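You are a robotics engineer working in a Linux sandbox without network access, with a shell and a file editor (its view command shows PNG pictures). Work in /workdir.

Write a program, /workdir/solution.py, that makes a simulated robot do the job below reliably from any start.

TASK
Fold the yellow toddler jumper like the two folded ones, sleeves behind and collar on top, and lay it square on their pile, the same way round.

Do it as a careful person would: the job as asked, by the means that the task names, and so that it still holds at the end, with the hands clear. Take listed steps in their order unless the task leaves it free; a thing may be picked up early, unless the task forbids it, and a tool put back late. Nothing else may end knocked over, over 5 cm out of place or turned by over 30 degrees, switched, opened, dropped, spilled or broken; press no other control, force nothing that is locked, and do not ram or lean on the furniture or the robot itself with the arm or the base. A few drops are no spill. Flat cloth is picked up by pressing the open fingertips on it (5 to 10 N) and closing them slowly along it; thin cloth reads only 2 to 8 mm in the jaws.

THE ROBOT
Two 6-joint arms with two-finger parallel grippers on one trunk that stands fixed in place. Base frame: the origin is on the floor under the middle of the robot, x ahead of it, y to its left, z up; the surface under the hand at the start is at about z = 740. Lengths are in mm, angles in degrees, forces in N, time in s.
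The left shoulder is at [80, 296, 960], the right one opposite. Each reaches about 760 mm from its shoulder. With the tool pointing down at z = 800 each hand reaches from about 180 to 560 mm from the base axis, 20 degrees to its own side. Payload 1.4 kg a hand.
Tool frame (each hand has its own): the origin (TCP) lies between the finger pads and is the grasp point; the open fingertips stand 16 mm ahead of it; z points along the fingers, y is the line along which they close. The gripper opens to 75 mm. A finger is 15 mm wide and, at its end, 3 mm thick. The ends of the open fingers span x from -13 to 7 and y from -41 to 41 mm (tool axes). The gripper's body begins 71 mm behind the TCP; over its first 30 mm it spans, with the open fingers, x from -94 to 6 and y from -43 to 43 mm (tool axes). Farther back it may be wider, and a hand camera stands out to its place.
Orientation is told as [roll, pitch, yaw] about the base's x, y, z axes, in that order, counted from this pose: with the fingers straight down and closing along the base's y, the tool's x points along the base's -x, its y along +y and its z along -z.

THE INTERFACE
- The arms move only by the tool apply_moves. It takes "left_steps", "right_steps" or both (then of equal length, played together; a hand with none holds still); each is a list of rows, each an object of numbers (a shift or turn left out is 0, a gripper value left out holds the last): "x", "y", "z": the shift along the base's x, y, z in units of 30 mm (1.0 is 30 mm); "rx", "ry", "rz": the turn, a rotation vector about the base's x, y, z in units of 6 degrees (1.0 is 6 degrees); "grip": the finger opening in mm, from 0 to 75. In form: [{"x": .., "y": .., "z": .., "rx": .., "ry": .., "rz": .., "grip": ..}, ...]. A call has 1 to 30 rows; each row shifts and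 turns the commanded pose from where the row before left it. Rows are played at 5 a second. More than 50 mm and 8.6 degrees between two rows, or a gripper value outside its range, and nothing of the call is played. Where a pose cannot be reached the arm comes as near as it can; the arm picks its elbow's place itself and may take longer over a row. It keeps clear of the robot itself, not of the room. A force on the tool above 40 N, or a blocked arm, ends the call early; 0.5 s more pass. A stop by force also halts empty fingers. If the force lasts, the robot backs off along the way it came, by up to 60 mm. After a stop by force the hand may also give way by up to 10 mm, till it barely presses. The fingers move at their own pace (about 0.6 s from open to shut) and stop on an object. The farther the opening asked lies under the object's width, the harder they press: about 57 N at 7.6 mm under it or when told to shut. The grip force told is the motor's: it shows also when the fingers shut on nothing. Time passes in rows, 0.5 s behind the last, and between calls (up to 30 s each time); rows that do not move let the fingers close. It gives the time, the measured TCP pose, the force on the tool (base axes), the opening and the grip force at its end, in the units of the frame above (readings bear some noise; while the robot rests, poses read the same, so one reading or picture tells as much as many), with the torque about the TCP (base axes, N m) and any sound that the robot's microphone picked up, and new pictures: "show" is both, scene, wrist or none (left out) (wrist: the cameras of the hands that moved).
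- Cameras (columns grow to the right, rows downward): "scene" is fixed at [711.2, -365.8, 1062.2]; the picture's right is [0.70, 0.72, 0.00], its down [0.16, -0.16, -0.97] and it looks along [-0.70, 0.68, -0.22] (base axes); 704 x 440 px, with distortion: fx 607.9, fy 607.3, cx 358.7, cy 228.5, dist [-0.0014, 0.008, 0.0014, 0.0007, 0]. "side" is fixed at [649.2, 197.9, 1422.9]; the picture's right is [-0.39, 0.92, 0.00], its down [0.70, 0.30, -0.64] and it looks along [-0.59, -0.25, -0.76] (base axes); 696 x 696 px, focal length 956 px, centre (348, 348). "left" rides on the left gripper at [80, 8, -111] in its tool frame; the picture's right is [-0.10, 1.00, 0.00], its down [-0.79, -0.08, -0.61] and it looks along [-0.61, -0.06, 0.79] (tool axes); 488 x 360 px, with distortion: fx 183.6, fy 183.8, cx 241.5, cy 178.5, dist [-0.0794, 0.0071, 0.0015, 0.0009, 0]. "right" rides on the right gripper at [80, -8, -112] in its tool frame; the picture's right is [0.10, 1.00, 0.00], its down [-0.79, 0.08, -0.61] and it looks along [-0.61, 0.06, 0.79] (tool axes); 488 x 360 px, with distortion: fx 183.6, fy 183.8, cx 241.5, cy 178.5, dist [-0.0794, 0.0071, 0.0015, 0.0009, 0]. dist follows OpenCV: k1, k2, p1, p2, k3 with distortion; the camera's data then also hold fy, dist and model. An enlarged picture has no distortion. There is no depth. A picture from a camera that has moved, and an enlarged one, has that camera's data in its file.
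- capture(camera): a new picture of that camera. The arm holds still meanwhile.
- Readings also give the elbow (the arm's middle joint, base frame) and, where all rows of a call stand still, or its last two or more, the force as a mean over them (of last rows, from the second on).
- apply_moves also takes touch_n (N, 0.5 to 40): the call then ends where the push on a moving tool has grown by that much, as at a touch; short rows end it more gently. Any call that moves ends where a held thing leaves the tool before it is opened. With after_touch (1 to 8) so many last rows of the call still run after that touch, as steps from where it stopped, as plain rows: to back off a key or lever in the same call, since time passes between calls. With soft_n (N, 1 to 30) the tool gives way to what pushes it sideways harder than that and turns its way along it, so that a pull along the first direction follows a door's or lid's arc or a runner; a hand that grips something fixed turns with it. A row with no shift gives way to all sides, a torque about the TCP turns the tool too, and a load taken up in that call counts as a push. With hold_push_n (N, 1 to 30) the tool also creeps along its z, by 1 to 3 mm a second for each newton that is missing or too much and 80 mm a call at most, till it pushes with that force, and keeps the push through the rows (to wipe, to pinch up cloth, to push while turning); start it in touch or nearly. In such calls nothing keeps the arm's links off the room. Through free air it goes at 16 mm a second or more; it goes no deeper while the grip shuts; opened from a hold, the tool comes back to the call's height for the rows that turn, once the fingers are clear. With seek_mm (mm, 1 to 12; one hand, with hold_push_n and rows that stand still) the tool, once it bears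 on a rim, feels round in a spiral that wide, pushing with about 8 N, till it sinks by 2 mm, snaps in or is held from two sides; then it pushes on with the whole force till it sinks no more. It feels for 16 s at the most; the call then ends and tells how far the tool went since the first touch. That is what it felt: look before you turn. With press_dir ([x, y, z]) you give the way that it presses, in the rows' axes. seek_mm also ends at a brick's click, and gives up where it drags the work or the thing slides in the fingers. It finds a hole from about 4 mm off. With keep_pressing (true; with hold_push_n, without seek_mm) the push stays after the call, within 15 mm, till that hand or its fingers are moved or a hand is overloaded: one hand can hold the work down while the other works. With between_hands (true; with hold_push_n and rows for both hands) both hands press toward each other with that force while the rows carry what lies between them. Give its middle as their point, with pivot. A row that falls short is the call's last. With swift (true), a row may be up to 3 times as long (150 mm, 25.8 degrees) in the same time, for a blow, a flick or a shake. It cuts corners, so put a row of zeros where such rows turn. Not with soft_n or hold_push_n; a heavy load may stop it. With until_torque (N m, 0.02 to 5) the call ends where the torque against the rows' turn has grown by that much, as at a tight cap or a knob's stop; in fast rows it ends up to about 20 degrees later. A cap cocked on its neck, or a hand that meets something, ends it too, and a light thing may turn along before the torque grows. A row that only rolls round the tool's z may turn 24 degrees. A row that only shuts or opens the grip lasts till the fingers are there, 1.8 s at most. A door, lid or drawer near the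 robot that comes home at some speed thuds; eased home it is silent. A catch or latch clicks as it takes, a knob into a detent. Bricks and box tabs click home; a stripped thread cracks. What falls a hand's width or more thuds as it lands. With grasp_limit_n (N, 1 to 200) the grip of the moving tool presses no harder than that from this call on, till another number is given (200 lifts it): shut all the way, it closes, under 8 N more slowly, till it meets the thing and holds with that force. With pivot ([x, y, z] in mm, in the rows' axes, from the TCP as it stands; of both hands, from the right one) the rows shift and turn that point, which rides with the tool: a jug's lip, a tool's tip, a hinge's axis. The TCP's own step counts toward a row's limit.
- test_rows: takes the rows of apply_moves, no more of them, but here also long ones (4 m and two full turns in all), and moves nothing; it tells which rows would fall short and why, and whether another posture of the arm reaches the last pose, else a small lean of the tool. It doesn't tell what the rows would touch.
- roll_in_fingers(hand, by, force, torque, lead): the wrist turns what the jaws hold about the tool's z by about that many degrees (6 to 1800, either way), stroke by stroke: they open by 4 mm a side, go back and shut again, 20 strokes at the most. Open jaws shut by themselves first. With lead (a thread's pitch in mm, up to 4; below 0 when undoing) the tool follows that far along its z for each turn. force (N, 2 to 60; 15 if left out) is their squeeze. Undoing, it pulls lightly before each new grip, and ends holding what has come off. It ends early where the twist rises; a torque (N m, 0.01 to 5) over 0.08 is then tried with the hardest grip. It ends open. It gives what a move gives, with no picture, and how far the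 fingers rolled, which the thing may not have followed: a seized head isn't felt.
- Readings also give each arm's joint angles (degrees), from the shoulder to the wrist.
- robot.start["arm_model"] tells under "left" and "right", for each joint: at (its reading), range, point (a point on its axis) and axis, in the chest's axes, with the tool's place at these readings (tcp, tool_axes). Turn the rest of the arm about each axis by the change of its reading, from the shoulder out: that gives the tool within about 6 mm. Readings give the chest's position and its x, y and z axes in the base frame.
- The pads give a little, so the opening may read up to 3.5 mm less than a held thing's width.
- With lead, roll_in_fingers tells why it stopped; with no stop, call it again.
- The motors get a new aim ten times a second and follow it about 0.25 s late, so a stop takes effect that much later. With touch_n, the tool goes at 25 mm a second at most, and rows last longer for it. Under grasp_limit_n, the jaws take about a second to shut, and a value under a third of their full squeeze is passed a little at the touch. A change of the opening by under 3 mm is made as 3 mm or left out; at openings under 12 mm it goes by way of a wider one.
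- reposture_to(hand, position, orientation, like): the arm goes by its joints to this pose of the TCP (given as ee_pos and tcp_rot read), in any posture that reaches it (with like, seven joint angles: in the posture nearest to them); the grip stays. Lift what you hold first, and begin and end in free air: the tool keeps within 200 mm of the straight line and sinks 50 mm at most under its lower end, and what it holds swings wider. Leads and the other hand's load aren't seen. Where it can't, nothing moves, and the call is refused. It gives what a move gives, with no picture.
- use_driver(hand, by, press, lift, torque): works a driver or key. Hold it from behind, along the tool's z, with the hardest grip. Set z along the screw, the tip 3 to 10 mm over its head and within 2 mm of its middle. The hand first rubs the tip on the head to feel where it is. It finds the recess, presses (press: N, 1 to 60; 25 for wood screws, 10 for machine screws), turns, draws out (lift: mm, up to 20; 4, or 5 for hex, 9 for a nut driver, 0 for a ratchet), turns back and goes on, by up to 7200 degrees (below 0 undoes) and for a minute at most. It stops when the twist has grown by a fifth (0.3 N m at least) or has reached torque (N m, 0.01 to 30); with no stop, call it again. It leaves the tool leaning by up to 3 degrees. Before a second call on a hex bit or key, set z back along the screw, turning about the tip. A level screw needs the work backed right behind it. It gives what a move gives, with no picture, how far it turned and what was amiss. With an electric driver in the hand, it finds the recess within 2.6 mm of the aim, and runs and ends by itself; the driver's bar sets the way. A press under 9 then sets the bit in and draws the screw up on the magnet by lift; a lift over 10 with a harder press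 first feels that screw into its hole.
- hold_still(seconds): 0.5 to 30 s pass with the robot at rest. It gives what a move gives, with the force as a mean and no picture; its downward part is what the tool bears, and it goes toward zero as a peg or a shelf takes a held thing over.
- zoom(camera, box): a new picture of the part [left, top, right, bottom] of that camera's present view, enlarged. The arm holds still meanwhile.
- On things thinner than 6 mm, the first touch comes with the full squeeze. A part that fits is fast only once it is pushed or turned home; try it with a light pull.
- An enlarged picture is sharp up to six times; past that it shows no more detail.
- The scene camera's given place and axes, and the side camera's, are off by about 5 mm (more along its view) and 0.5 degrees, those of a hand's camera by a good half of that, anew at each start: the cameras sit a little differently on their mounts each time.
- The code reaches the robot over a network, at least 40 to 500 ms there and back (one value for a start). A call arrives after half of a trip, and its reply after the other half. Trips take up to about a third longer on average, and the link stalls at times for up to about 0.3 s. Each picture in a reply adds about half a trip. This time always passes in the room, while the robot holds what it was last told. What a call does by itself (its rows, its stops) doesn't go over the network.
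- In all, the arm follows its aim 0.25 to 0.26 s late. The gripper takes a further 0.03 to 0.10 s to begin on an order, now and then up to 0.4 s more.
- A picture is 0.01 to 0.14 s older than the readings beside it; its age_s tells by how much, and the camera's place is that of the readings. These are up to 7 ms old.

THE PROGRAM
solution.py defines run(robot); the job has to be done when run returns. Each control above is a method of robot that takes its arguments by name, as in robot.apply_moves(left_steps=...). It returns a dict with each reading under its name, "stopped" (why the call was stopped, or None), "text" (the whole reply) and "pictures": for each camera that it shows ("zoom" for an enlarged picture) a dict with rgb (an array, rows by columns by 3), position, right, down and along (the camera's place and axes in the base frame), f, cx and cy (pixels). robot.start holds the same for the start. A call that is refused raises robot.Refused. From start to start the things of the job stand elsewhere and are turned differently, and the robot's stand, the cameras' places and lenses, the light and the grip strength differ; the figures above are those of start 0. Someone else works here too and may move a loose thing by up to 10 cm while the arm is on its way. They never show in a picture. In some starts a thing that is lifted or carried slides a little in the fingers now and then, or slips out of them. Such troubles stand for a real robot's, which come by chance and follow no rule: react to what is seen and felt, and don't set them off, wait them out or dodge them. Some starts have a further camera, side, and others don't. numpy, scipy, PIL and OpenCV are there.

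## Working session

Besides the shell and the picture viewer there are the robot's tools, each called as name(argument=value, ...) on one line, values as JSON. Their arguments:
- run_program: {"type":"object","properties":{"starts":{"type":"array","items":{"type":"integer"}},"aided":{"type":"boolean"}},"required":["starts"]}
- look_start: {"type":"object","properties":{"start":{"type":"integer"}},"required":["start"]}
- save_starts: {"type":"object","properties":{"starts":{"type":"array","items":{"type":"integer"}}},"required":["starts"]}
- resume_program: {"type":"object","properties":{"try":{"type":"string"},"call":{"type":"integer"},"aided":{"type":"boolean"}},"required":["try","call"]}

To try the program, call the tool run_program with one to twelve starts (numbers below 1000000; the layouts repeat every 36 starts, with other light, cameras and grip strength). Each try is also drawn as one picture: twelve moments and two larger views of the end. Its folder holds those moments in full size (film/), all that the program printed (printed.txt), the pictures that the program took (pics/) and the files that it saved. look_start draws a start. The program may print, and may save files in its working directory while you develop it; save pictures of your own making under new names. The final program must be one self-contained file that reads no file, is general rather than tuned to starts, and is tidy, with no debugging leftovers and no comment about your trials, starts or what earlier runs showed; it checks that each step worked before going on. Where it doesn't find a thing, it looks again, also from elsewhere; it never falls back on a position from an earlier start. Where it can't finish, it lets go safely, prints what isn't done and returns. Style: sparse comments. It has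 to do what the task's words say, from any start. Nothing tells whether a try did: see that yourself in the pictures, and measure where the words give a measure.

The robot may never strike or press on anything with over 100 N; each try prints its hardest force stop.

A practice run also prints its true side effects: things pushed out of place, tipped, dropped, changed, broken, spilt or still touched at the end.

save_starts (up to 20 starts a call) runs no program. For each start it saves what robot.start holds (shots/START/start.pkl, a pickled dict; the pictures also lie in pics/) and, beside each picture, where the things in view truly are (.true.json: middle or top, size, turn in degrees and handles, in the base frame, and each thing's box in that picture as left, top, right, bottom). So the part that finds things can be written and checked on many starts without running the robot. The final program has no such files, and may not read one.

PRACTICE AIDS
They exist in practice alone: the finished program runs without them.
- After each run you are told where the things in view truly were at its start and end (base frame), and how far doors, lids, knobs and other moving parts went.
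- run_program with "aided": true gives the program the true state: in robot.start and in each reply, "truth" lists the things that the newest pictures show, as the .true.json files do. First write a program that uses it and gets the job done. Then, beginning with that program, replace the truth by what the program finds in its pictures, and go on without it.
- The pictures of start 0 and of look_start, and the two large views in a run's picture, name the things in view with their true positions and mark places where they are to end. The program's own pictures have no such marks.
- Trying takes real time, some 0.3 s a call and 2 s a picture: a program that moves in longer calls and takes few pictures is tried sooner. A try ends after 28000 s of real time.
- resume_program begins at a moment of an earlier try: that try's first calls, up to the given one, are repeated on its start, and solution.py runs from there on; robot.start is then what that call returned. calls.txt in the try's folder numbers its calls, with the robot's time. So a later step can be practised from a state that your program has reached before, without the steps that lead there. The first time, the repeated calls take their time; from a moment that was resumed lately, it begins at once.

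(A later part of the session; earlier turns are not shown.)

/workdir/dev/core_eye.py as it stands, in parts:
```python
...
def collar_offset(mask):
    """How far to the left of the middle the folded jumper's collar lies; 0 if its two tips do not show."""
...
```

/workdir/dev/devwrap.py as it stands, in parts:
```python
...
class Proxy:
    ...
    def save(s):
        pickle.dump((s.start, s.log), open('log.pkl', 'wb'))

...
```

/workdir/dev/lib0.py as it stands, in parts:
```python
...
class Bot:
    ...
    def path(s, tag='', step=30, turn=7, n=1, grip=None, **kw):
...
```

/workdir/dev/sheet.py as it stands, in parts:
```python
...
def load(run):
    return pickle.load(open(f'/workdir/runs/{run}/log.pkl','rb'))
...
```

run_program(starts=[552,553,554,555,556,557,558,559,560,561,562,563])

```text
start 552: the program ran to its end; ended at 292 s after 121 calls; force stops 0; side effects: none; picture: runs/050_start552/film.png
truly, at the start (base frame, mm): yellow toddler jumper middle [463.0, 50.0, 742.0], its own corners (two of the hem, then the upper outer ends) [[362.0, 403.0, 746.0], [362.0, -303.0, 746.0], [605.0, -114.0, 741.0], [605.0, 214.0, 741.0]], the middle of its top edge [646.0, 50.0, 742.0], 100% lying open; folded toddler jumper middle [402.0, -454.0, 778.0], turned -89.0 degrees; folded toddler jumper middle [396.0, -446.0, 753.0], turned -91.0 degrees
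truly, at the end (base frame, mm): yellow toddler jumper middle [383.0, -442.0, 803.0], its own corners (two of the hem, then the upper outer ends) [[372.0, -376.0, 807.0], [421.0, -510.0, 800.0], [463.0, -483.0, 797.0], [458.0, -372.0, 808.0]], the middle of its top edge [481.0, -442.0, 797.0], 24% lying open; folded toddler jumper middle [402.0, -454.0, 778.0], turned -89.0 degrees; folded toddler jumper middle [396.0, -446.0, 753.0], turned -91.0 degrees; green muslin middle [458.0, -751.0, 758.0], its own corners [[446.0, -753.0, 741.0], [420.0, -832.0, 741.0], [526.0, -805.0, 741.0], [557.0, -673.0, 741.0]], 29% lying open
The fold measures 183 x 205 mm, and its edges lie within 19 mm of those of the pile.
The jumper lies folded on the pile.

start 553: the program ran to its end; ended at 246 s after 110 calls; force stops 0; side effects: none; picture: runs/050_start553/film.png
truly, at the start (base frame, mm): yellow toddler jumper middle [413.0, -50.0, 742.0], its own corners (two of the hem, then the upper outer ends) [[312.0, 303.0, 746.0], [312.0, -403.0, 746.0], [555.0, -215.0, 741.0], [555.0, 114.0, 741.0]], the middle of its top edge [596.0, -50.0, 742.0], 100% lying open; folded toddler jumper middle [352.0, -554.0, 778.0], turned -89.0 degrees
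truly, at the end (base frame, mm): yellow toddler jumper middle [332.0, -547.0, 803.0], its own corners (two of the hem, then the upper outer ends) [[360.0, -514.0, 796.0], [356.0, -590.0, 798.0], [418.0, -588.0, 797.0], [410.0, -500.0, 798.0]], the middle of its top edge [441.0, -537.0, 792.0], 24% lying open; folded toddler jumper middle [352.0, -554.0, 778.0], turned -89.0 degrees; folded toddler jumper middle [346.0, -547.0, 753.0], turned -91.0 degrees; green muslin middle [408.0, -851.0, 758.0], its own corners [[396.0, -854.0, 741.0], [370.0, -932.0, 741.0], [476.0, -905.0, 741.0], [507.0, -773.0, 741.0]], 29% lying open
The fold measures 188 x 202 mm, and its edges lie within 17 mm of those of the pile.
The jumper lies folded on the pile.

start 554: the program ran to its end; ended at 262 s after 121 calls; force stops 0; side effects: none; picture: runs/050_start554/film.png
truly, at the start (base frame, mm): yellow toddler jumper middle [363.0, -50.0, 742.0], its own corners (two of the hem, then the upper outer ends) [[262.0, 303.0, 746.0], [262.0, -403.0, 746.0], [505.0, -214.0, 741.0], [505.0, 114.0, 741.0]], the middle of its top edge [546.0, -50.0, 742.0], 100% lying open
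truly, at the end (base frame, mm): yellow toddler jumper middle [288.0, -553.0, 803.0], its own corners (two of the hem, then the upper outer ends) [[323.0, -518.0, 797.0], [322.0, -609.0, 800.0], [365.0, -606.0, 799.0], [370.0, -506.0, 797.0]], the middle of its top edge [395.0, -563.0, 792.0], 25% lying open; folded toddler jumper middle [296.0, -547.0, 753.0], turned -91.0 degrees; green muslin middle [358.0, -851.0, 758.0], its own corners [[346.0, -854.0, 741.0], [320.0, -932.0, 741.0], [426.0, -905.0, 741.0], [457.0, -773.0, 741.0]], 29% lying open
The fold measures 186 x 202 mm, and its edges lie within 11 mm of those of the pile.
The jumper lies folded on the pile.

start 555: the program ran to its end; ended at 304 s after 119 calls; force stops 0; side effects: none; picture: runs/050_start555/film.png
truly, at the start (base frame, mm): yellow toddler jumper middle [463.0, -100.0, 742.0], its own corners (two of the hem, then the upper outer ends) [[362.0, 253.0, 746.0], [362.0, -453.0, 746.0], [605.0, -265.0, 741.0], [605.0, 64.0, 741.0]], the middle of its top edge [646.0, -100.0, 742.0], 100% lying open; folded toddler jumper middle [402.0, -604.0, 778.0], turned -89.0 degrees; folded toddler jumper middle [396.0, -597.0, 753.0], turned -91.0 degrees
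truly, at the end (base frame, mm): yellow toddler jumper middle [388.0, -605.0, 804.0], its own corners (two of the hem, then the upper outer ends) [[434.0, -595.0, 800.0], [433.0, -671.0, 806.0], [467.0, -642.0, 803.0], [453.0, -560.0, 804.0]], the middle of its top edge [488.0, -597.0, 799.0], 23% lying open; folded toddler jumper middle [402.0, -604.0, 778.0], turned -89.0 degrees; folded toddler jumper middle [396.0, -597.0, 753.0], turned -91.0 degrees; green muslin middle [458.0, -901.0, 758.0], its own corners [[446.0, -904.0, 741.0], [420.0, -982.0, 741.0], [526.0, -955.0, 741.0], [557.0, -823.0, 741.0]], 29% lying open
The fold measures 184 x 190 mm, and its edges lie within 9 mm of those of the pile.
The jumper lies folded on the pile.

start 556: the program ran to its end; ended at 298 s after 129 calls; force stops 0; side effects: none; picture: runs/050_start556/film.png
truly, at the start (base frame, mm): yellow toddler jumper middle [413.0, 50.0, 742.0], its own corners (two of the hem, then the upper outer ends) [[312.0, 403.0, 746.0], [312.0, -303.0, 746.0], [555.0, -114.0, 741.0], [555.0, 214.0, 741.0]], the middle of its top edge [596.0, 50.0, 742.0], 100% lying open; folded toddler jumper middle [352.0, -454.0, 778.0], turned -89.0 degrees; folded toddler jumper middle [346.0, -446.0, 753.0], turned -91.0 degrees
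truly, at the end (base frame, mm): yellow toddler jumper middle [333.0, -448.0, 804.0], its own corners (two of the hem, then the upper outer ends) [[363.0, -390.0, 802.0], [367.0, -517.0, 798.0], [406.0, -478.0, 798.0], [401.0, -408.0, 798.0]], the middle of its top edge [430.0, -440.0, 799.0], 23% lying open; folded toddler jumper middle [351.0, -454.0, 778.0], turned -89.0 degrees; folded toddler jumper middle [346.0, -447.0, 753.0], turned -92.0 degrees; green muslin middle [408.0, -751.0, 758.0], its own corners [[396.0, -753.0, 741.0], [370.0, -832.0, 741.0], [476.0, -805.0, 741.0], [507.0, -673.0, 741.0]], 29% lying open
The fold measures 182 x 186 mm, and its edges lie within 7 mm of those of the pile.
The jumper lies folded on the pile.

start 557: the program ran to its end; ended at 287 s after 135 calls; force stops 0; side effects: none; picture: runs/050_start557/film.png
truly, at the start (base frame, mm): yellow toddler jumper middle [413.0, 0.0, 742.0], its own corners (two of the hem, then the upper outer ends) [[312.0, 353.0, 746.0], [312.0, -353.0, 746.0], [555.0, -165.0, 741.0], [555.0, 164.0, 741.0]], the middle of its top edge [596.0, 0.0, 742.0], 100% lying open
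truly, at the end (base frame, mm): yellow toddler jumper middle [333.0, -505.0, 804.0], its own corners (two of the hem, then the upper outer ends) [[353.0, -452.0, 805.0], [364.0, -564.0, 808.0], [408.0, -549.0, 801.0], [414.0, -479.0, 798.0]], the middle of its top edge [439.0, -505.0, 793.0], 23% lying open; folded toddler jumper middle [352.0, -504.0, 778.0], turned -89.0 degrees; folded toddler jumper middle [346.0, -497.0, 753.0], turned -91.0 degrees; green muslin middle [408.0, -801.0, 758.0], its own corners [[396.0, -804.0, 741.0], [370.0, -882.0, 741.0], [476.0, -855.0, 741.0], [507.0, -723.0, 741.0]], 29% lying open
clamp_fold was cut short: the fingers did not shut evenly on the fold
The fold measures 184 x 180 mm, and its edges lie within 2 mm of those of the pile.
The jumper lies folded on the pile.

start 558: the program ran to its end; ended at 280 s after 122 calls; force stops 0; side effects: none; picture: runs/050_start558/film.png
truly, at the start (base frame, mm): yellow toddler jumper middle [363.0, -100.0, 742.0], its own corners (two of the hem, then the upper outer ends) [[262.0, 253.0, 746.0], [262.0, -453.0, 746.0], [505.0, -264.0, 741.0], [505.0, 64.0, 741.0]], the middle of its top edge [546.0, -100.0, 742.0], 100% lying open; folded toddler jumper middle [302.0, -604.0, 778.0], turned -89.0 degrees; folded toddler jumper middle [296.0, -597.0, 753.0], turned -91.0 degrees
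truly, at the end (base frame, mm): yellow toddler jumper middle [291.0, -604.0, 804.0], its own corners (two of the hem, then the upper outer ends) [[332.0, -568.0, 797.0], [318.0, -666.0, 803.0], [371.0, -648.0, 802.0], [369.0, -569.0, 799.0]], the middle of its top edge [395.0, -604.0, 792.0], 22% lying open; folded toddler jumper middle [296.0, -597.0, 753.0], turned -91.0 degrees; green muslin middle [358.0, -901.0, 758.0], its own corners [[346.0, -904.0, 741.0], [320.0, -982.0, 741.0], [426.0, -955.0, 741.0], [457.0, -823.0, 741.0]], 29% lying open
The fold measures 178 x 188 mm, and its edges lie within 6 mm of those of the pile.
The jumper lies folded on the pile.

start 559: the program ran to its end; ended at 234 s after 101 calls; force stops 0; side effects: none; picture: runs/050_start559/film.png
truly, at the start (base frame, mm): yellow toddler jumper middle [463.0, -50.0, 742.0], its own corners (two of the hem, then the upper outer ends) [[362.0, 303.0, 746.0], [362.0, -403.0, 746.0], [605.0, -215.0, 741.0], [605.0, 114.0, 741.0]], the middle of its top edge [646.0, -50.0, 742.0], 100% lying open
truly, at the end (base frame, mm): yellow toddler jumper middle [384.0, -547.0, 804.0], its own corners (two of the hem, then the upper outer ends) [[395.0, -468.0, 806.0], [356.0, -636.0, 810.0], [474.0, -590.0, 799.0], [468.0, -515.0, 798.0]], the middle of its top edge [495.0, -545.0, 794.0], 24% lying open; folded toddler jumper middle [402.0, -554.0, 778.0], turned -89.0 degrees; folded toddler jumper middle [396.0, -547.0, 753.0], turned -91.0 degrees; green muslin middle [458.0, -851.0, 758.0], its own corners [[446.0, -854.0, 741.0], [420.0, -932.0, 741.0], [526.0, -905.0, 741.0], [557.0, -773.0, 741.0]], 29% lying open
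The fold measures 184 x 186 mm, and its edges lie within 6 mm of those of the pile.
The jumper lies folded on the pile.

start 560: the program ran to its end; ended at 248 s after 105 calls; force stops 0; side effects: none; picture: runs/050_start560/film.png
truly, at the start (base frame, mm): yellow toddler jumper middle [363.0, 50.0, 742.0], its own corners (two of the hem, then the upper outer ends) [[262.0, 403.0, 746.0], [262.0, -303.0, 746.0], [505.0, -114.0, 741.0], [505.0, 214.0, 741.0]], the middle of its top edge [546.0, 50.0, 742.0], 100% lying open; folded toddler jumper middle [302.0, -454.0, 778.0], turned -89.0 degrees; folded toddler jumper middle [296.0, -447.0, 753.0], turned -91.0 degrees
truly, at the end (base frame, mm): yellow toddler jumper middle [274.0, -448.0, 805.0], its own corners (two of the hem, then the upper outer ends) [[263.0, -376.0, 805.0], [249.0, -538.0, 805.0], [357.0, -487.0, 799.0], [355.0, -410.0, 803.0]], the middle of its top edge [385.0, -443.0, 793.0], 23% lying open; folded toddler jumper middle [302.0, -454.0, 778.0], turned -89.0 degrees; folded toddler jumper middle [296.0, -447.0, 753.0], turned -91.0 degrees; green muslin middle [358.0, -751.0, 758.0], its own corners [[346.0, -754.0, 741.0], [320.0, -832.0, 741.0], [426.0, -805.0, 741.0], [457.0, -673.0, 741.0]], 29% lying open
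The fold measures 187 x 186 mm, and its edges lie within 9 mm of those of the pile.
The jumper lies folded on the pile.

start 561: the program ran to its end; ended at 269 s after 121 calls; force stops 0; side effects: none; picture: runs/050_start561/film.png
truly, at the start (base frame, mm): yellow toddler jumper middle [463.0, 50.0, 742.0], its own corners (two of the hem, then the upper outer ends) [[362.0, 403.0, 746.0], [362.0, -303.0, 746.0], [605.0, -115.0, 741.0], [605.0, 214.0, 741.0]], the middle of its top edge [646.0, 50.0, 742.0], 100% lying open; folded toddler jumper middle [402.0, -454.0, 778.0], turned -89.0 degrees; folded toddler jumper middle [396.0, -447.0, 753.0], turned -91.0 degrees
truly, at the end (base frame, mm): yellow toddler jumper middle [382.0, -458.0, 804.0], its own corners (two of the hem, then the upper outer ends) [[436.0, -443.0, 798.0], [404.0, -533.0, 806.0], [454.0, -502.0, 801.0], [451.0, -419.0, 802.0]], the middle of its top edge [482.0, -458.0, 802.0], 23% lying open; folded toddler jumper middle [402.0, -454.0, 778.0], turned -89.0 degrees; folded toddler jumper middle [396.0, -447.0, 753.0], turned -91.0 degrees; green muslin middle [458.0, -751.0, 758.0], its own corners [[446.0, -754.0, 741.0], [420.0, -832.0, 741.0], [526.0, -805.0, 741.0], [557.0, -673.0, 741.0]], 29% lying open
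The fold measures 184 x 191 mm, and its edges lie within 7 mm of those of the pile.
The jumper lies folded on the pile.

start 562: the program ran to its end; ended at 329 s after 135 calls; force stops 0; side effects: none; picture: runs/050_start562/film.png
truly, at the start (base frame, mm): yellow toddler jumper middle [413.0, -50.0, 742.0], its own corners (two of the hem, then the upper outer ends) [[312.0, 303.0, 746.0], [312.0, -403.0, 746.0], [555.0, -215.0, 741.0], [555.0, 114.0, 741.0]], the middle of its top edge [596.0, -50.0, 742.0], 100% lying open; folded toddler jumper middle [352.0, -554.0, 778.0], turned -89.0 degrees; folded toddler jumper middle [346.0, -547.0, 753.0], turned -91.0 degrees
truly, at the end (base frame, mm): yellow toddler jumper middle [329.0, -555.0, 804.0], its own corners (two of the hem, then the upper outer ends) [[341.0, -486.0, 805.0], [351.0, -592.0, 796.0], [407.0, -598.0, 799.0], [409.0, -514.0, 797.0]], the middle of its top edge [437.0, -555.0, 793.0], 24% lying open; folded toddler jumper middle [352.0, -554.0, 778.0], turned -89.0 degrees; folded toddler jumper middle [346.0, -547.0, 753.0], turned -91.0 degrees; green muslin middle [408.0, -851.0, 758.0], its own corners [[396.0, -854.0, 741.0], [370.0, -932.0, 741.0], [476.0, -905.0, 741.0], [507.0, -773.0, 741.0]], 29% lying open
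clamp_fold was cut short: the fingers did not shut evenly on the fold
The fold measures 187 x 196 mm, and its edges lie within 8 mm of those of the pile.
The jumper lies folded on the pile.

start 563: the program ran to its end; ended at 276 s after 121 calls; force stops 0; side effects: none; picture: runs/050_start563/film.png
truly, at the start (base frame, mm): yellow toddler jumper middle [363.0, -50.0, 742.0], its own corners (two of the hem, then the upper outer ends) [[262.0, 303.0, 746.0], [262.0, -403.0, 746.0], [505.0, -214.0, 741.0], [505.0, 114.0, 741.0]], the middle of its top edge [546.0, -50.0, 742.0], 100% lying open; folded toddler jumper middle [302.0, -554.0, 778.0], turned -89.0 degrees; folded toddler jumper middle [296.0, -547.0, 753.0], turned -91.0 degrees
truly, at the end (base frame, mm): yellow toddler jumper middle [287.0, -550.0, 803.0], its own corners (two of the hem, then the upper outer ends) [[329.0, -521.0, 798.0], [319.0, -614.0, 799.0], [360.0, -588.0, 796.0], [358.0, -506.0, 796.0]], the middle of its top edge [387.0, -553.0, 798.0], 24% lying open; folded toddler jumper middle [296.0, -547.0, 753.0], turned -91.0 degrees; green muslin middle [358.0, -851.0, 758.0], its own corners [[346.0, -854.0, 741.0], [320.0, -932.0, 741.0], [426.0, -905.0, 741.0], [457.0, -773.0, 741.0]], 29% lying open
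The fold measures 182 x 192 mm, and its edges lie within 10 mm of those of the pile.
The jumper lies folded on the pile.
```

save_starts(starts=[552,553,554,555,556,557,558,559,560,561,562,563])

```text
shots/552: start.pkl, pics/000_scene.true.json, pics/000_right.true.json, pics/000_left.true.json, pics/000_side.true.json
shots/553: start.pkl, pics/000_scene.true.json, pics/000_right.true.json, pics/000_left.true.json, pics/000_side.true.json
shots/554: start.pkl, pics/000_scene.true.json, pics/000_right.true.json, pics/000_left.true.json, pics/000_side.true.json
shots/555: start.pkl, pics/000_scene.true.json, pics/000_right.true.json, pics/000_left.true.json, pics/000_side.true.json
shots/556: start.pkl, pics/000_scene.true.json, pics/000_right.true.json, pics/000_left.true.json, pics/000_side.true.json
shots/557: start.pkl, pics/000_scene.true.json, pics/000_right.true.json, pics/000_left.true.json, pics/000_side.true.json
shots/558: start.pkl, pics/000_scene.true.json, pics/000_right.true.json, pics/000_left.true.json, pics/000_side.true.json
shots/559: start.pkl, pics/000_scene.true.json, pics/000_right.true.json, pics/000_left.true.json, pics/000_side.true.json
shots/560: start.pkl, pics/000_scene.true.json, pics/000_right.true.json, pics/000_left.true.json, pics/000_side.true.json
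shots/561: start.pkl, pics/000_scene.true.json, pics/000_right.true.json, pics/000_left.true.json, pics/000_side.true.json
shots/562: start.pkl, pics/000_scene.true.json, pics/000_right.true.json, pics/000_left.true.json, pics/000_side.true.json
shots/563: start.pkl, pics/000_scene.true.json, pics/000_right.true.json, pics/000_left.true.json, pics/000_side.true.json
```

```bash
cd /workdir/dev; S="552 553 554 555 556 557 558 559 560 561 562 563"; cat rep.sh; head -20 relog.py; cat t56.py; cat t57.py
```

```text
#!/bin/bash
# rep.sh RUN starts
N=$1; S=$2
python3 tv.py $N $S survey:2 230 1.4 7 c; cp ../v/a.png ../v/b.png
python3 tv.py $N $S survey:3 220 1.35 7 c; cp ../v/a.png ../v/c.png
python3 tv.py $N $S check_pile 150 0.92
for s in ${S//,/ }; do echo $s $(grep "NOTE" ../runs/${N}_start$s/log.txt | grep "variant\|held fold\|widths\|turn in\|pinch\|cuff\|packet\|clamp\|on pile\|STOP\|NOTE end\|FAIL" | sed 's/NOTE //; s/{.*//; s/pinch /p/; s/widths //; s/turn in //; s/, /,/g; s/middle //' | tail -n +1 | awk '!(/^\[\[/ && !seen++)' | tr '\n' ';' | cut -c1-760); done
# relog.py RUN starts: rebuilds a log.pkl (pictures, joint angles, calibration) for tries of the final build
import sys,glob,json,pickle,os
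from PIL import Image
from multiprocessing import Pool
exec(open('core_arm.py').read()+open('core_eye.py').read())
def one(s):
    run=f'../runs/{sys.argv[1]}_start{s}'; st=pickle.load(open(f'../shots/{s}/start.pkl','rb'))
    arms={h:Arm(st['arm_model'][h],np.array(st['chest position'])) for h in SIDE}; mount={}
    for h in SIDE:
        pic=st['pictures'][h]; R=rpy(*st[h+'_tcp_rot']); mount[h]=(R.T@(np.array(pic['position'])-st[h+'_ee_pos']),R.T@np.c_[pic['right'],pic['down'],pic['along']])
    res={}
    for f in sorted(glob.glob(run+'/pics/*.png')):
        k,h=os.path.basename(f)[:-4].split('_'); k=int(k)
        if not k or h not in SIDE: continue
        c=json.load(open(f[:-3]+'json')); c['rgb']=np.array(Image.open(f).convert('RGB'))
        u,_,v=np.linalg.svd(np.c_[c['right'],c['down'],c['along']]@mount[h][1].T); R=u@v; tip=np.array(c['position'])-R@mount[h][0]+R@TIP
        q=arms[h].inverse(tip,R)
        if q is None: continue
        r=res.setdefault(k,{'pictures':{},'k':k}); r['pictures'][h]=c; r[h+'_joint angles']=np.insert(np.degrees(q),2,0); r[h+'_tip']=tip
    res=list(res.values()); white={}
# masks after flip, of the last strip, of the packet and on the pile for many runs -> masks.pkl
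import sys,glob,pickle,os
exec(open('tv.py').read().split("if __name__")[0])
def views_of(st,items):
    arms={h:Arm(st['arm_model'][h],np.array(st['chest position'])) for h in SIDE}; white={}; V=[]
    for r,e in items:
        for h in SIDE:
            if h in r['pictures']: arms[h].errors=e[h]; V.append(View(r,h,arms[h],white))
    return V
def one(run):
    try: st,gs=groups(run)
    except Exception as e: return run,None
    sv=[g for g in gs if 'survey' in g[0]]; out={'surveys':[]}
    for t,i,items in sv[2:]:
        V=views_of(st,items); m=top_view(V,'jumper',8); out['surveys'].append(m if Box(m).size.max()>260 else top_view(V,'jumper',18))
    g=[g for g in gs if 'check_pile' in g[0]]
    if g: out['pile']=top_view(views_of(st,g[-1][2]),'jumper',68)
    return run,out
if __name__=='__main__':
    from multiprocessing import Pool
    D=pickle.load(open('masks.pkl','rb')) if os.path.exists('masks.pkl') else {}
    runs=[os.path.basename(p) for n in sys.argv[1].split(',') for p in sorted(glob.glob(f'../runs/{n}_start*'))]
    D.update(Pool(2).map(one,[r for r in runs if r not in D])); pickle.dump(D,open('masks.pkl','wb'))
import sys,pickle
exec(open('core_arm.py').read()+open('core_eye.py').read())
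D=pickle.load(open('masks.pkl','rb'))
def W(m,lie,ss): 
    own=lie.own(GRID[m]); return [[int((g*own[abs(own[:,0]-s)<7,1]).max(initial=0)) for s in ss] for g in (1,-1)]
for run,d in sorted(D.items()):
    if not d or run[:3] not in sys.argv[1]: continue
    long=[m for m in d['surveys'] if Box(m).size.max()>260]; pk=[m for m in d['surveys'] if Box(m).size.max()<=260]
    lie,_=fit_body(long[0],12); l2,_=fit_body(long[-1],lie.heading)
    b,p=Box(pk[0]),Box(d['pile'])
    f=lambda w:'|'.join(' '.join('%3d'%x for x in r) for r in w)
    print(run[:3],run[9:],'%4.1f'%lie.heading,f(W(long[0],lie,(160,185,260,310))),' strip %4.1f'%l2.heading,f(W(long[-1],lie,(50,110,170,260,340))),'pk %.0f %.0f pile %.0f %.0f'%(b.size[1],b.sticks_out,p.size[1],p.sticks_out))
```

```bash
cd /workdir/dev; S=552,553,554,555,556,557,558,559,560,561,562,563; time (python3 relog.py 050 $S; ./rep.sh 050 $S >/dev/null 2>&1; python3 t56.py 050; python3 t57.py 050)
```

```text
552 [649.7  59.2 180.8] 1.0 42
553 [598.4 -50.6 180.1] 0.8 38
554 [551.1 -54.1 179.4] 0.8 42
555 [650.5 -96.5 180.5] 0.8 42
556 [597.5  49.  179.7] 0.7 43
557 [ 6.006e+02 -6.000e-01  1.799e+02] 0.7 46
558 [ 549.7 -101.   179.7] 0.7 42
559 [653.5 -47.6 180.2] 0.8 34
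560 [547.2  49.3 179.9] 0.7 34
561 [647.6  51.8 180.3] 0.8 42
562 [600.4 -48.8 180.1] 0.8 46
563 [550.5 -52.8 179.5] 0.7 42
050 552  8.4 213 215 190 172|188 190 188 166  strip  9.2  81  79  83  90  94| 91  87  85  87  92 pk 197 12 pile 195 7
050 553 12.3 202 207 179 162|182 188 168 157  strip 13.6  81  77  82  90  99| 85  84  84  88  91 pk 194 12 pile 190 7
050 554 12.2 210 215 189 172|182 187 169 159  strip 11.9  96  84  85  92  96| 87  83  85  84  93 pk 192 9 pile 192 11
050 555 11.2 206 212 189 171|186 192 169 157  strip 11.2  92  84  82  89  96| 90  88  86  80  81 pk 187 10 pile 182 7
050 556  9.6 207 212 190 174|184 187 184 166  strip 10.8  85  86  88  91  95| 84  81  83  86  92 pk 195 12 pile 180 8
050 557 13.0 208 213 188 170|192 196 177 163  strip 12.5  81  77  78  83  85| 92  88  83  84  85 pk 179 9 pile 172 7
050 558 11.5 186 186 162 156|202 210 190 172  strip 13.1  90  85  86  87  89| 90  84  80  79  82 pk 182 10 pile 177 5
050 559 10.9 197 208 184 168|199 203 182 167  strip 10.6  94  85  85  90  90| 84  80  78  78  79 pk 181 11 pile 174 6
050 560 11.1 198 202 179 163|203 209 191 177  strip 10.8  77  78  78  78  83| 89  86  88  94  95 pk 184 10 pile 179 8
050 561 11.4 208 216 195 177|192 197 175 159  strip 12.1  85  82  82  85  93| 87  86  84  80  83 pk 186 10 pile 183 9
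050 562 11.1 201 206 184 177|182 179 163 153  strip 12.2  86  81  84  87  97| 88  85  85  88  91 pk 190 10 pile 187 10
050 563 12.1 205 210 178 155|185 190 183 159  strip 12.2  79  79  82  86  88| 86  89  89  89  98 pk 200 14 pile 185 9
real	1m28.971s
user	2m19.171s
sys	0m5.887s
```

View /workdir/v/a.png

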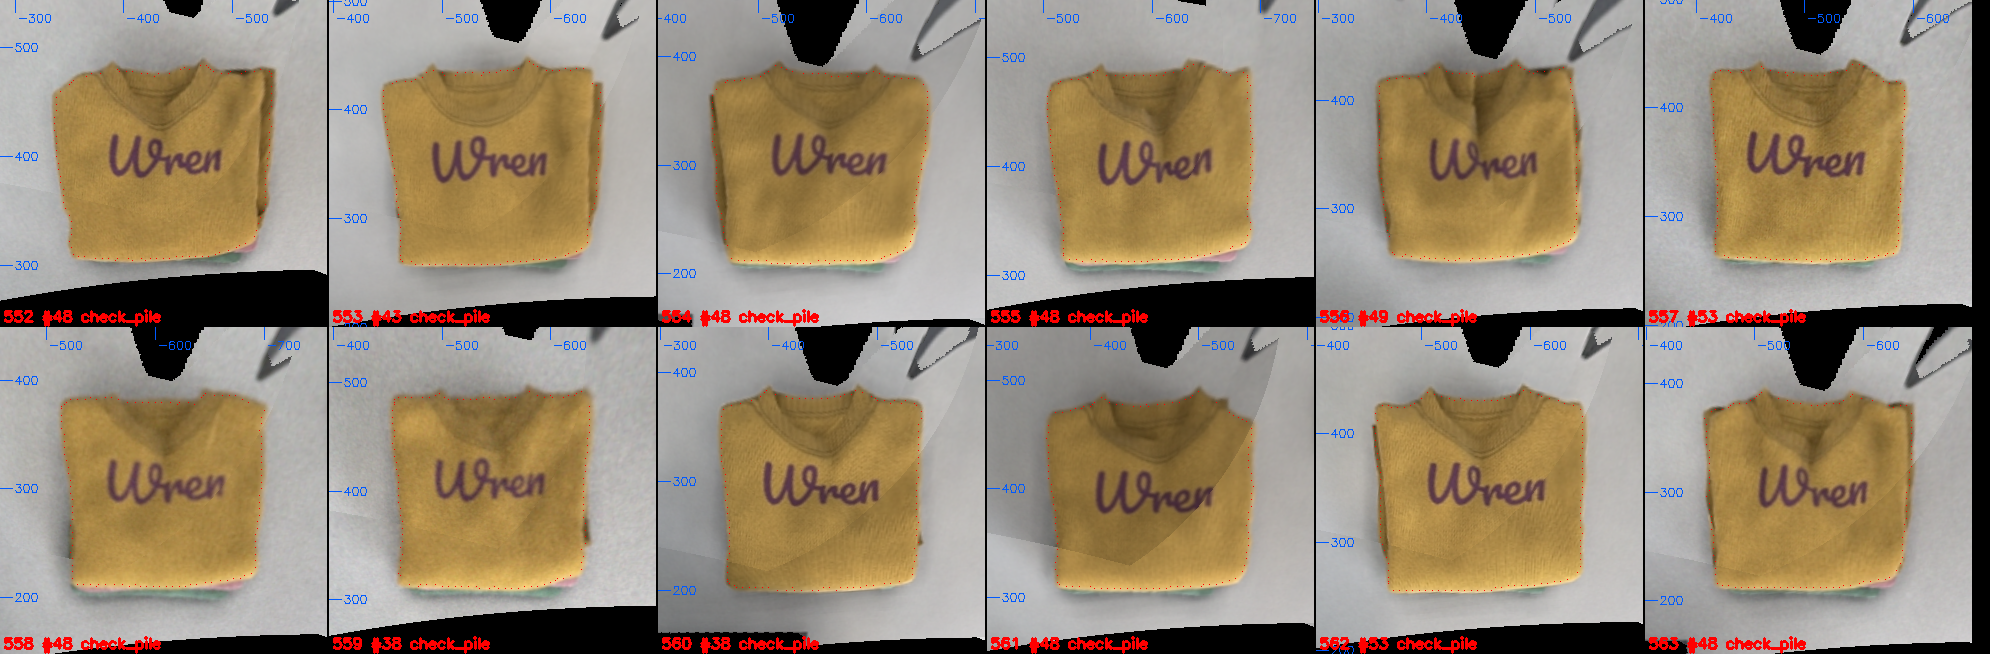

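```bash
cd /workdir/dev; python3 tv.py 050 552,556,553,563,555,554 check_pile 130 2.4 3 2>&1 | tail -2; cp ../v/a.png ../v/d.png; python3 - <<'E'
import pickle,glob,os
exec(open('core_arm.py').read()+open('core_eye.py').read())
D=pickle.load(open('masks.pkl','rb'))
for r in sorted(D):
    if r.startswith('050'):
        pics=sorted(glob.glob(f'../runs/{r}/pics/*.png'))
        tail=[os.path.basename(p)[:-4] for p in pics[-9:]]
        print(r,'collar off %.1f'%collar_offset(D[r]['pile']),len(pics),' '.join(tail))
E
tail -32 ../runs/050_start556/calls.txt | cut -c1-150
```

```text
050_start552 collar off 6.9 81 117_left 117_right 119_right 120_right 123_left 123_right 129_right 152_right 153_right
050_start553 collar off 9.4 73 103_left 103_right 106_right 107_right 110_left 110_right 116_right 139_right 140_right
050_start554 collar off -5.5 81 116_left 116_right 119_right 120_right 122_left 122_right 128_right 152_right 153_right
050_start555 collar off 0.8 81 117_left 117_right 119_right 120_right 123_left 123_right 129_right 150_right 151_right
050_start556 collar off 1.5 83 126_left 126_right 128_right 130_right 132_left 132_right 138_right 161_right 162_right
050_start557 collar off 0.7 89 136_left 136_right 137_left 137_right 139_left 139_right 145_right 168_right 169_right
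050_start558 collar off 0.0 81 116_left 116_right 118_right 119_right 122_left 122_right 128_right 152_right 154_right
050_start559 collar off 8.2 65 092_left 092_right 095_right 096_right 099_left 099_right 105_right 129_right 130_right
050_start560 collar off 7.7 65 093_left 093_right 096_right 097_right 100_left 100_right 108_right 134_right 135_right
050_start561 collar off -2.7 81 118_left 118_right 120_right 121_right 124_left 124_right 130_right 153_right 154_right
050_start562 collar off 2.0 89 136_left 136_right 137_left 137_right 139_left 139_right 145_right 168_right 169_right
050_start563 collar off 0.6 81 117_left 117_right 119_right 120_right 123_left 123_right 129_right 152_right 153_right
98 238.7 s apply_moves
99 241.9 s apply_moves
100 243.9 s apply_moves
101 247.1 s apply_moves
102 248.8 s apply_moves
103 251.2 s apply_moves
104 253.9 s apply_moves
105 257.4 s apply_moves
106 261.6 s apply_moves
107 262.9 s apply_moves
108 263.3 s test_rows
109 266.8 s apply_moves
110 269.5 s apply_moves
111 271.0 s apply_moves
112 271.2 s test_rows
113 272.9 s apply_moves
114 273.2 s test_rows
115 274.9 s apply_moves
116 277.8 s apply_moves
117 278.0 s test_rows
118 279.1 s apply_moves
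119 282.0 s apply_moves
120 282.2 s test_rows
121 283.3 s apply_moves
122 286.3 s apply_moves
123 286.5 s test_rows
124 287.6 s apply_moves
125 290.5 s apply_moves
126 290.7 s test_rows
127 292.1 s apply_moves
128 295.8 s apply_moves
129 297.6 s apply_moves
```

View /workdir/v/d.png

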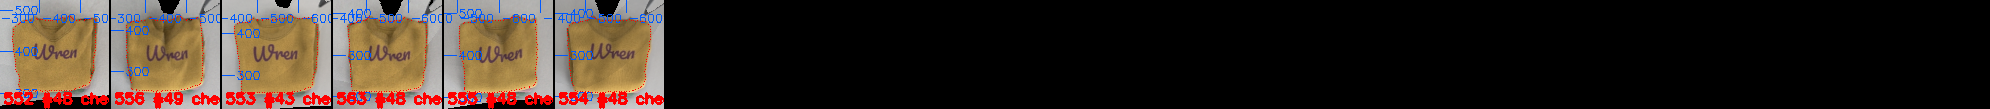

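```bash
cd /workdir/dev; python3 tv.py 050 552,556,553,563,555,554 check_pile 130 0.4 2>&1 | tail -2; cp ../v/a.png ../v/d.png; python3 -c "
from PIL import Image; print(Image.open('../v/d.png').size)"
```

```text
(1990, 1300)
```

View /workdir/v/d.png

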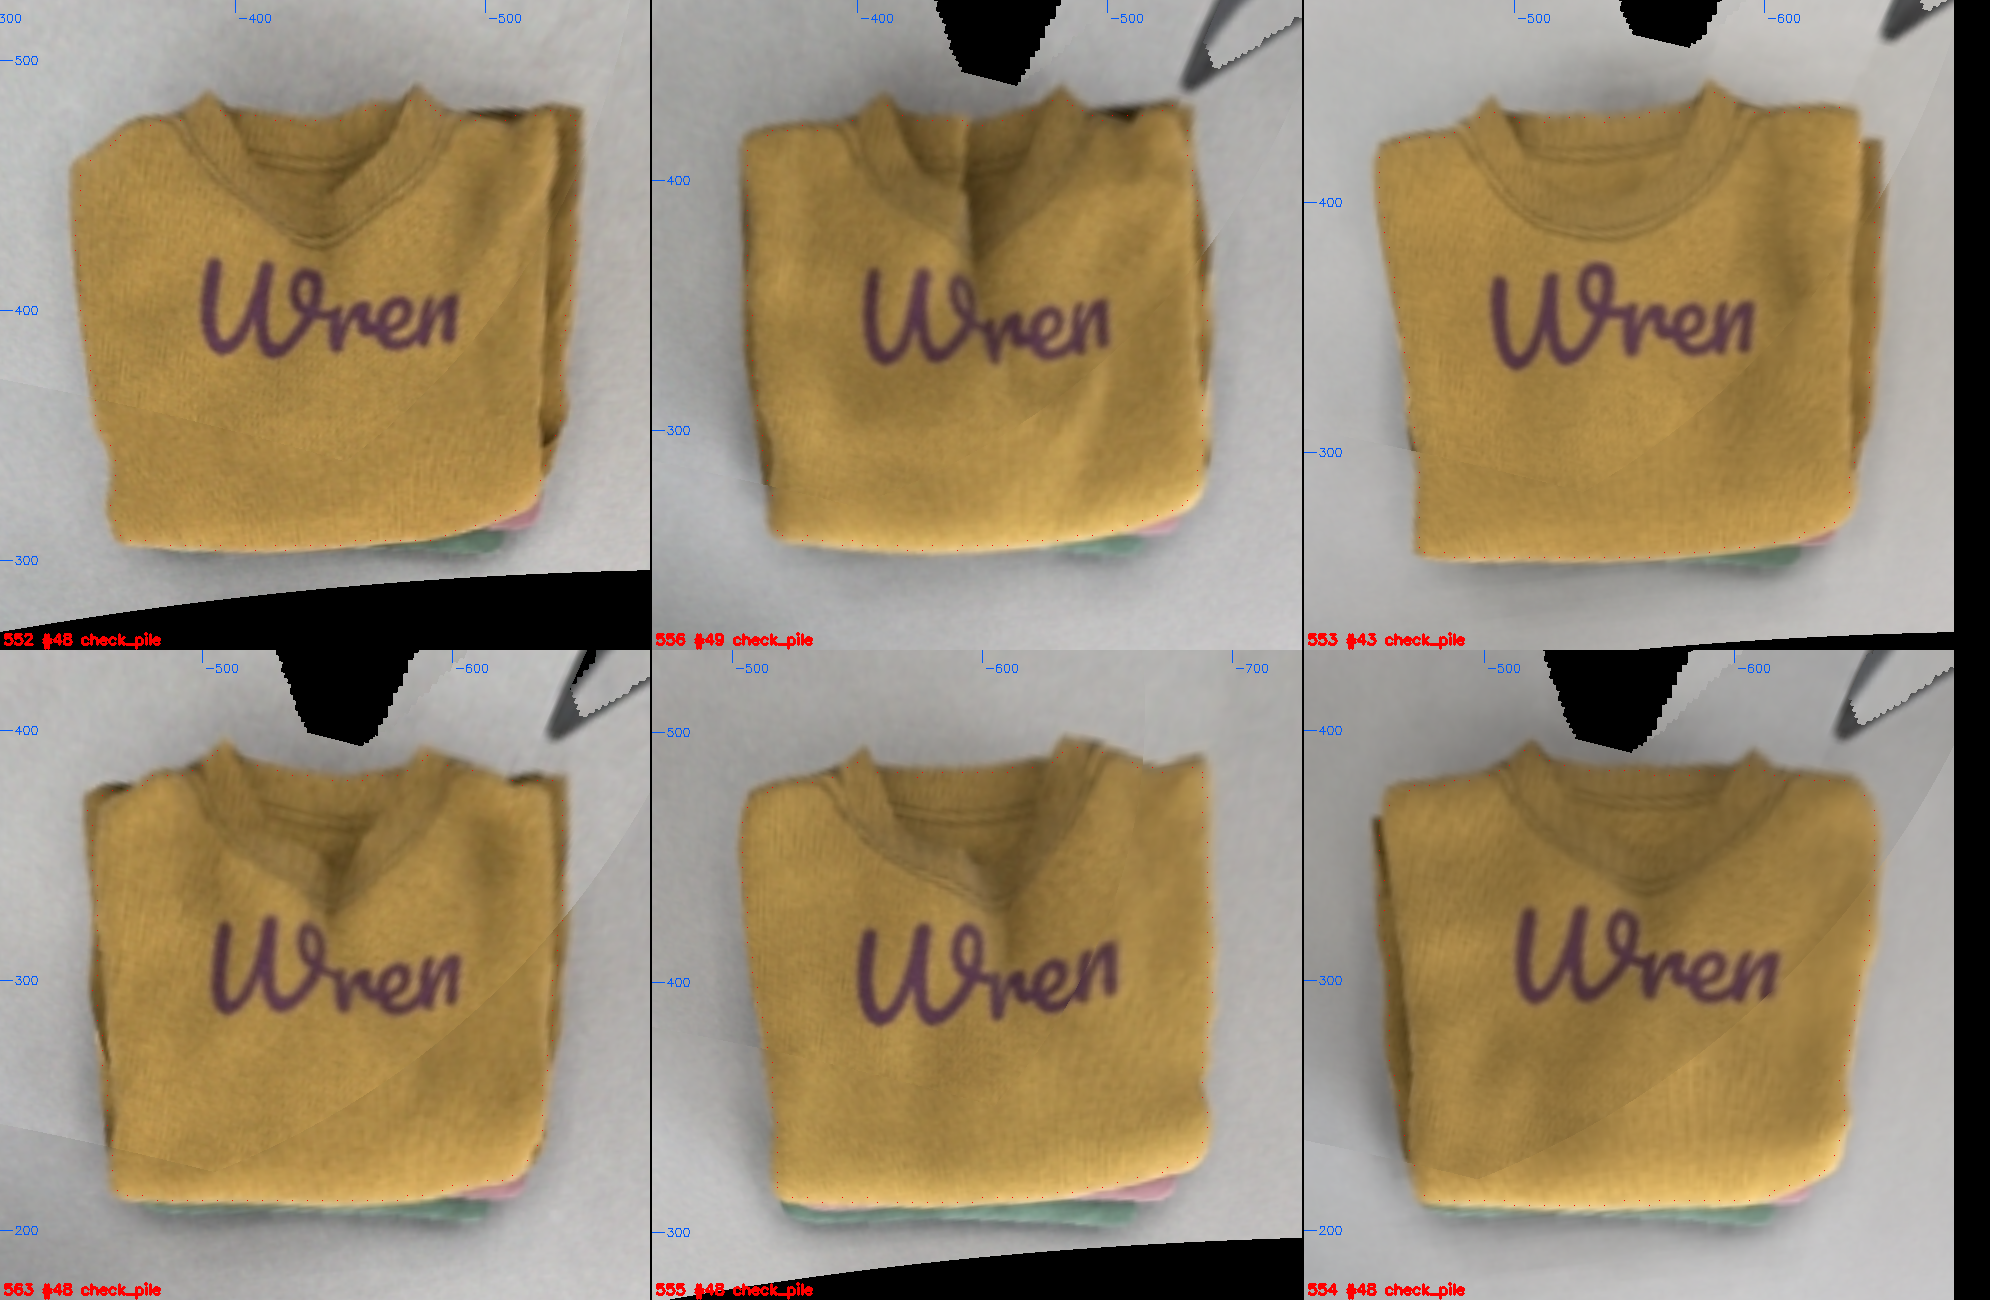

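```bash
cd /workdir/dev; cat tv.py | head -60; cat t66.py; for k in 2 3 4; do python3 tv.py 050 556,555,563,553 survey:$k 220 0.9 >/dev/null 2>&1; cp ../v/a.png ../v/e$k.png; done; python3 - <<'E'
from PIL import Image
ims=[Image.open(f'../v/e{k}.png') for k in (2,3,4)]
W=max(i.size[0] for i in ims); H=sum(i.size[1] for i in ims)
o=Image.new('RGB',(W,H)); y=0
for i in ims: o.paste(i,(0,y)); y+=i.size[1]
o.save('../v/e.png'); print(o.size)
E
```

```text
"""tv.py RUN starts tag[:index] halfwidth scale [height] -> calibrated ortho mosaics of runs of consecutive look calls"""
import sys,pickle,glob
from sheet import tile,label,load,bright,fit
exec(open('core_arm.py').read()+open('core_eye.py').read())
def groups(run):
    st,log=load(run); out=[]; prev=None
    for i,(t,r,e) in enumerate(log,1):
        if t.endswith('look') and r.get('pictures'):
            if prev!=(t,i-1): out.append((t,i,[]))
            out[-1][2].append((r,e)); prev=(t,i)
    return st,out
def ortho(st,items,height,half,scale,xr=(170,690),yc=None,overlay=True):
    arms={h:Arm(st['arm_model'][h],np.array(st['chest position'])) for h in SIDE}; white={}; views=[]
    acc=np.zeros(GRID.shape[:2]+(3,)); best=np.zeros(GRID.shape[:2])
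    for r,e in items:
        for h in SIDE:
            if h in r['pictures']:
                arms[h].errors=np.r_[e[h],0,0,0][:15]; v=View(r,h,arms[h],white); views.append((v,r['pictures'][h]['rgb']/white[h]*190))
    m=top_view([v for v,_ in views],'jumper',height)
    P=GRID[m] if m.any() else GRID.reshape(-1,2)
    yc=(P[:,1].min()+P[:,1].max())/2 if yc is None else yc
    if xr is None: c=(P[:,0].min()+P[:,0].max())/2; xr=(c-half,c+half)
    xs=np.arange(xr[1],xr[0],-scale); ys=np.arange(yc+half,yc-half,-scale)
    G=globals()['GRID']; globals()['GRID']=np.stack(np.meshgrid(xs,ys,indexing='ij'),-1)
    acc=np.zeros(GRID.shape[:2]+(3,)); best=np.zeros(GRID.shape[:2])
    for v,rgb in views:
        seen,steep=v.sample(np.dstack([rgb,v.known|ndimage.binary_closing(v.known,iterations=4)]),TABLE+height); w=(seen[...,3]>0.99)*steep
        k=w>best; acc[k]=seen[...,:3][k]; best=np.maximum(best,w)
    globals()['GRID']=G
    a=np.clip(acc,0,255).astype(np.uint8)
    for x in range(100,900,100):
        i=int((xr[1]-x)/scale); cv2.line(a,(0,i),(12,i),(0,90,255),1); cv2.putText(a,str(x),(14,i+4),0,0.4,(0,90,255),1)
    for y in range(-900,900,100):
        j=int((yc+half-y)/scale); cv2.line(a,(j,0),(j,12),(0,90,255),1); cv2.putText(a,str(y),(j+2,22),0,0.4,(0,90,255),1)
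    if overlay:
        for x,y in rim_of(m)[::3]: cv2.circle(a,(int((yc+half-y)/scale),int((xr[1]-x)/scale)),0,(255,0,0),-1)
    return a
if __name__=='__main__':
    n,starts,tags=sys.argv[1],sys.argv[2].split(','),sys.argv[3].split(',')
    half,scale=float(sys.argv[4]),float(sys.argv[5]); height=float(sys.argv[6]) if len(sys.argv)>6 else 5
    ims=[]
    for s in starts:
        st,gs=groups(f'{n}_start{s}')
        for tag in tags:
            tag,_,k=tag.partition(':'); sel=[g for g in gs if tag in g[0]]
            if k: sel=sel[int(k):][:1]
            for t,i,items in sel:
                small=any(w in t for w in('packet','pile'))
                ims.append(label(ortho(st,items,68 if 'check_pile' in t else 18 if 'packet' in t else height,half,scale,None if small or len(sys.argv)>7 else (170,690)),f'{s} #{i} {t.split("/")[0]}'))
    tile(ims,1990)
import sys,pickle
exec(open('tv.py').read().split("if __name__")[0])
ims=[]
for run in sys.argv[1].split(','):
    run=run.replace('_','_start'); st,gs=groups(run); sv=[g for g in gs if 'survey' in g[0]]
    pk=None
    for k in range(3,len(sv)):
        arms={h:Arm(st['arm_model'][h],np.array(st['chest position'])) for h in SIDE}; white={}; V=[]
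        for r,e in sv[k][2]:
            for h in r['pictures']: arms[h].errors=e[h]; V.append(View(r,h,arms[h],white))
        if Box(top_view(V,'jumper',18)).size.max()<260: pk=k; break
    ims.append(label(ortho(st,sv[pk-1][2],7,200,1.05,None),run+' strip'))
    ims.append(label(ortho(st,sv[pk][2],18,160,0.84,None),'packet'))
    ims.append(label(ortho(st,sv[-1][2],18,160,0.84,None),'last packet'))
    g=[g for g in gs if 'check_pile' in g[0]][-1]
    for r,e in g[2]:
        a=bright(r['pictures']['right']['rgb'],150)[::-1,::-1]; ims.append(cv2.resize(a[170:360,150:340].copy(),(381,381),interpolation=cv2.INTER_CUBIC))
tile(ims,1990)
(1990, 1734)
```

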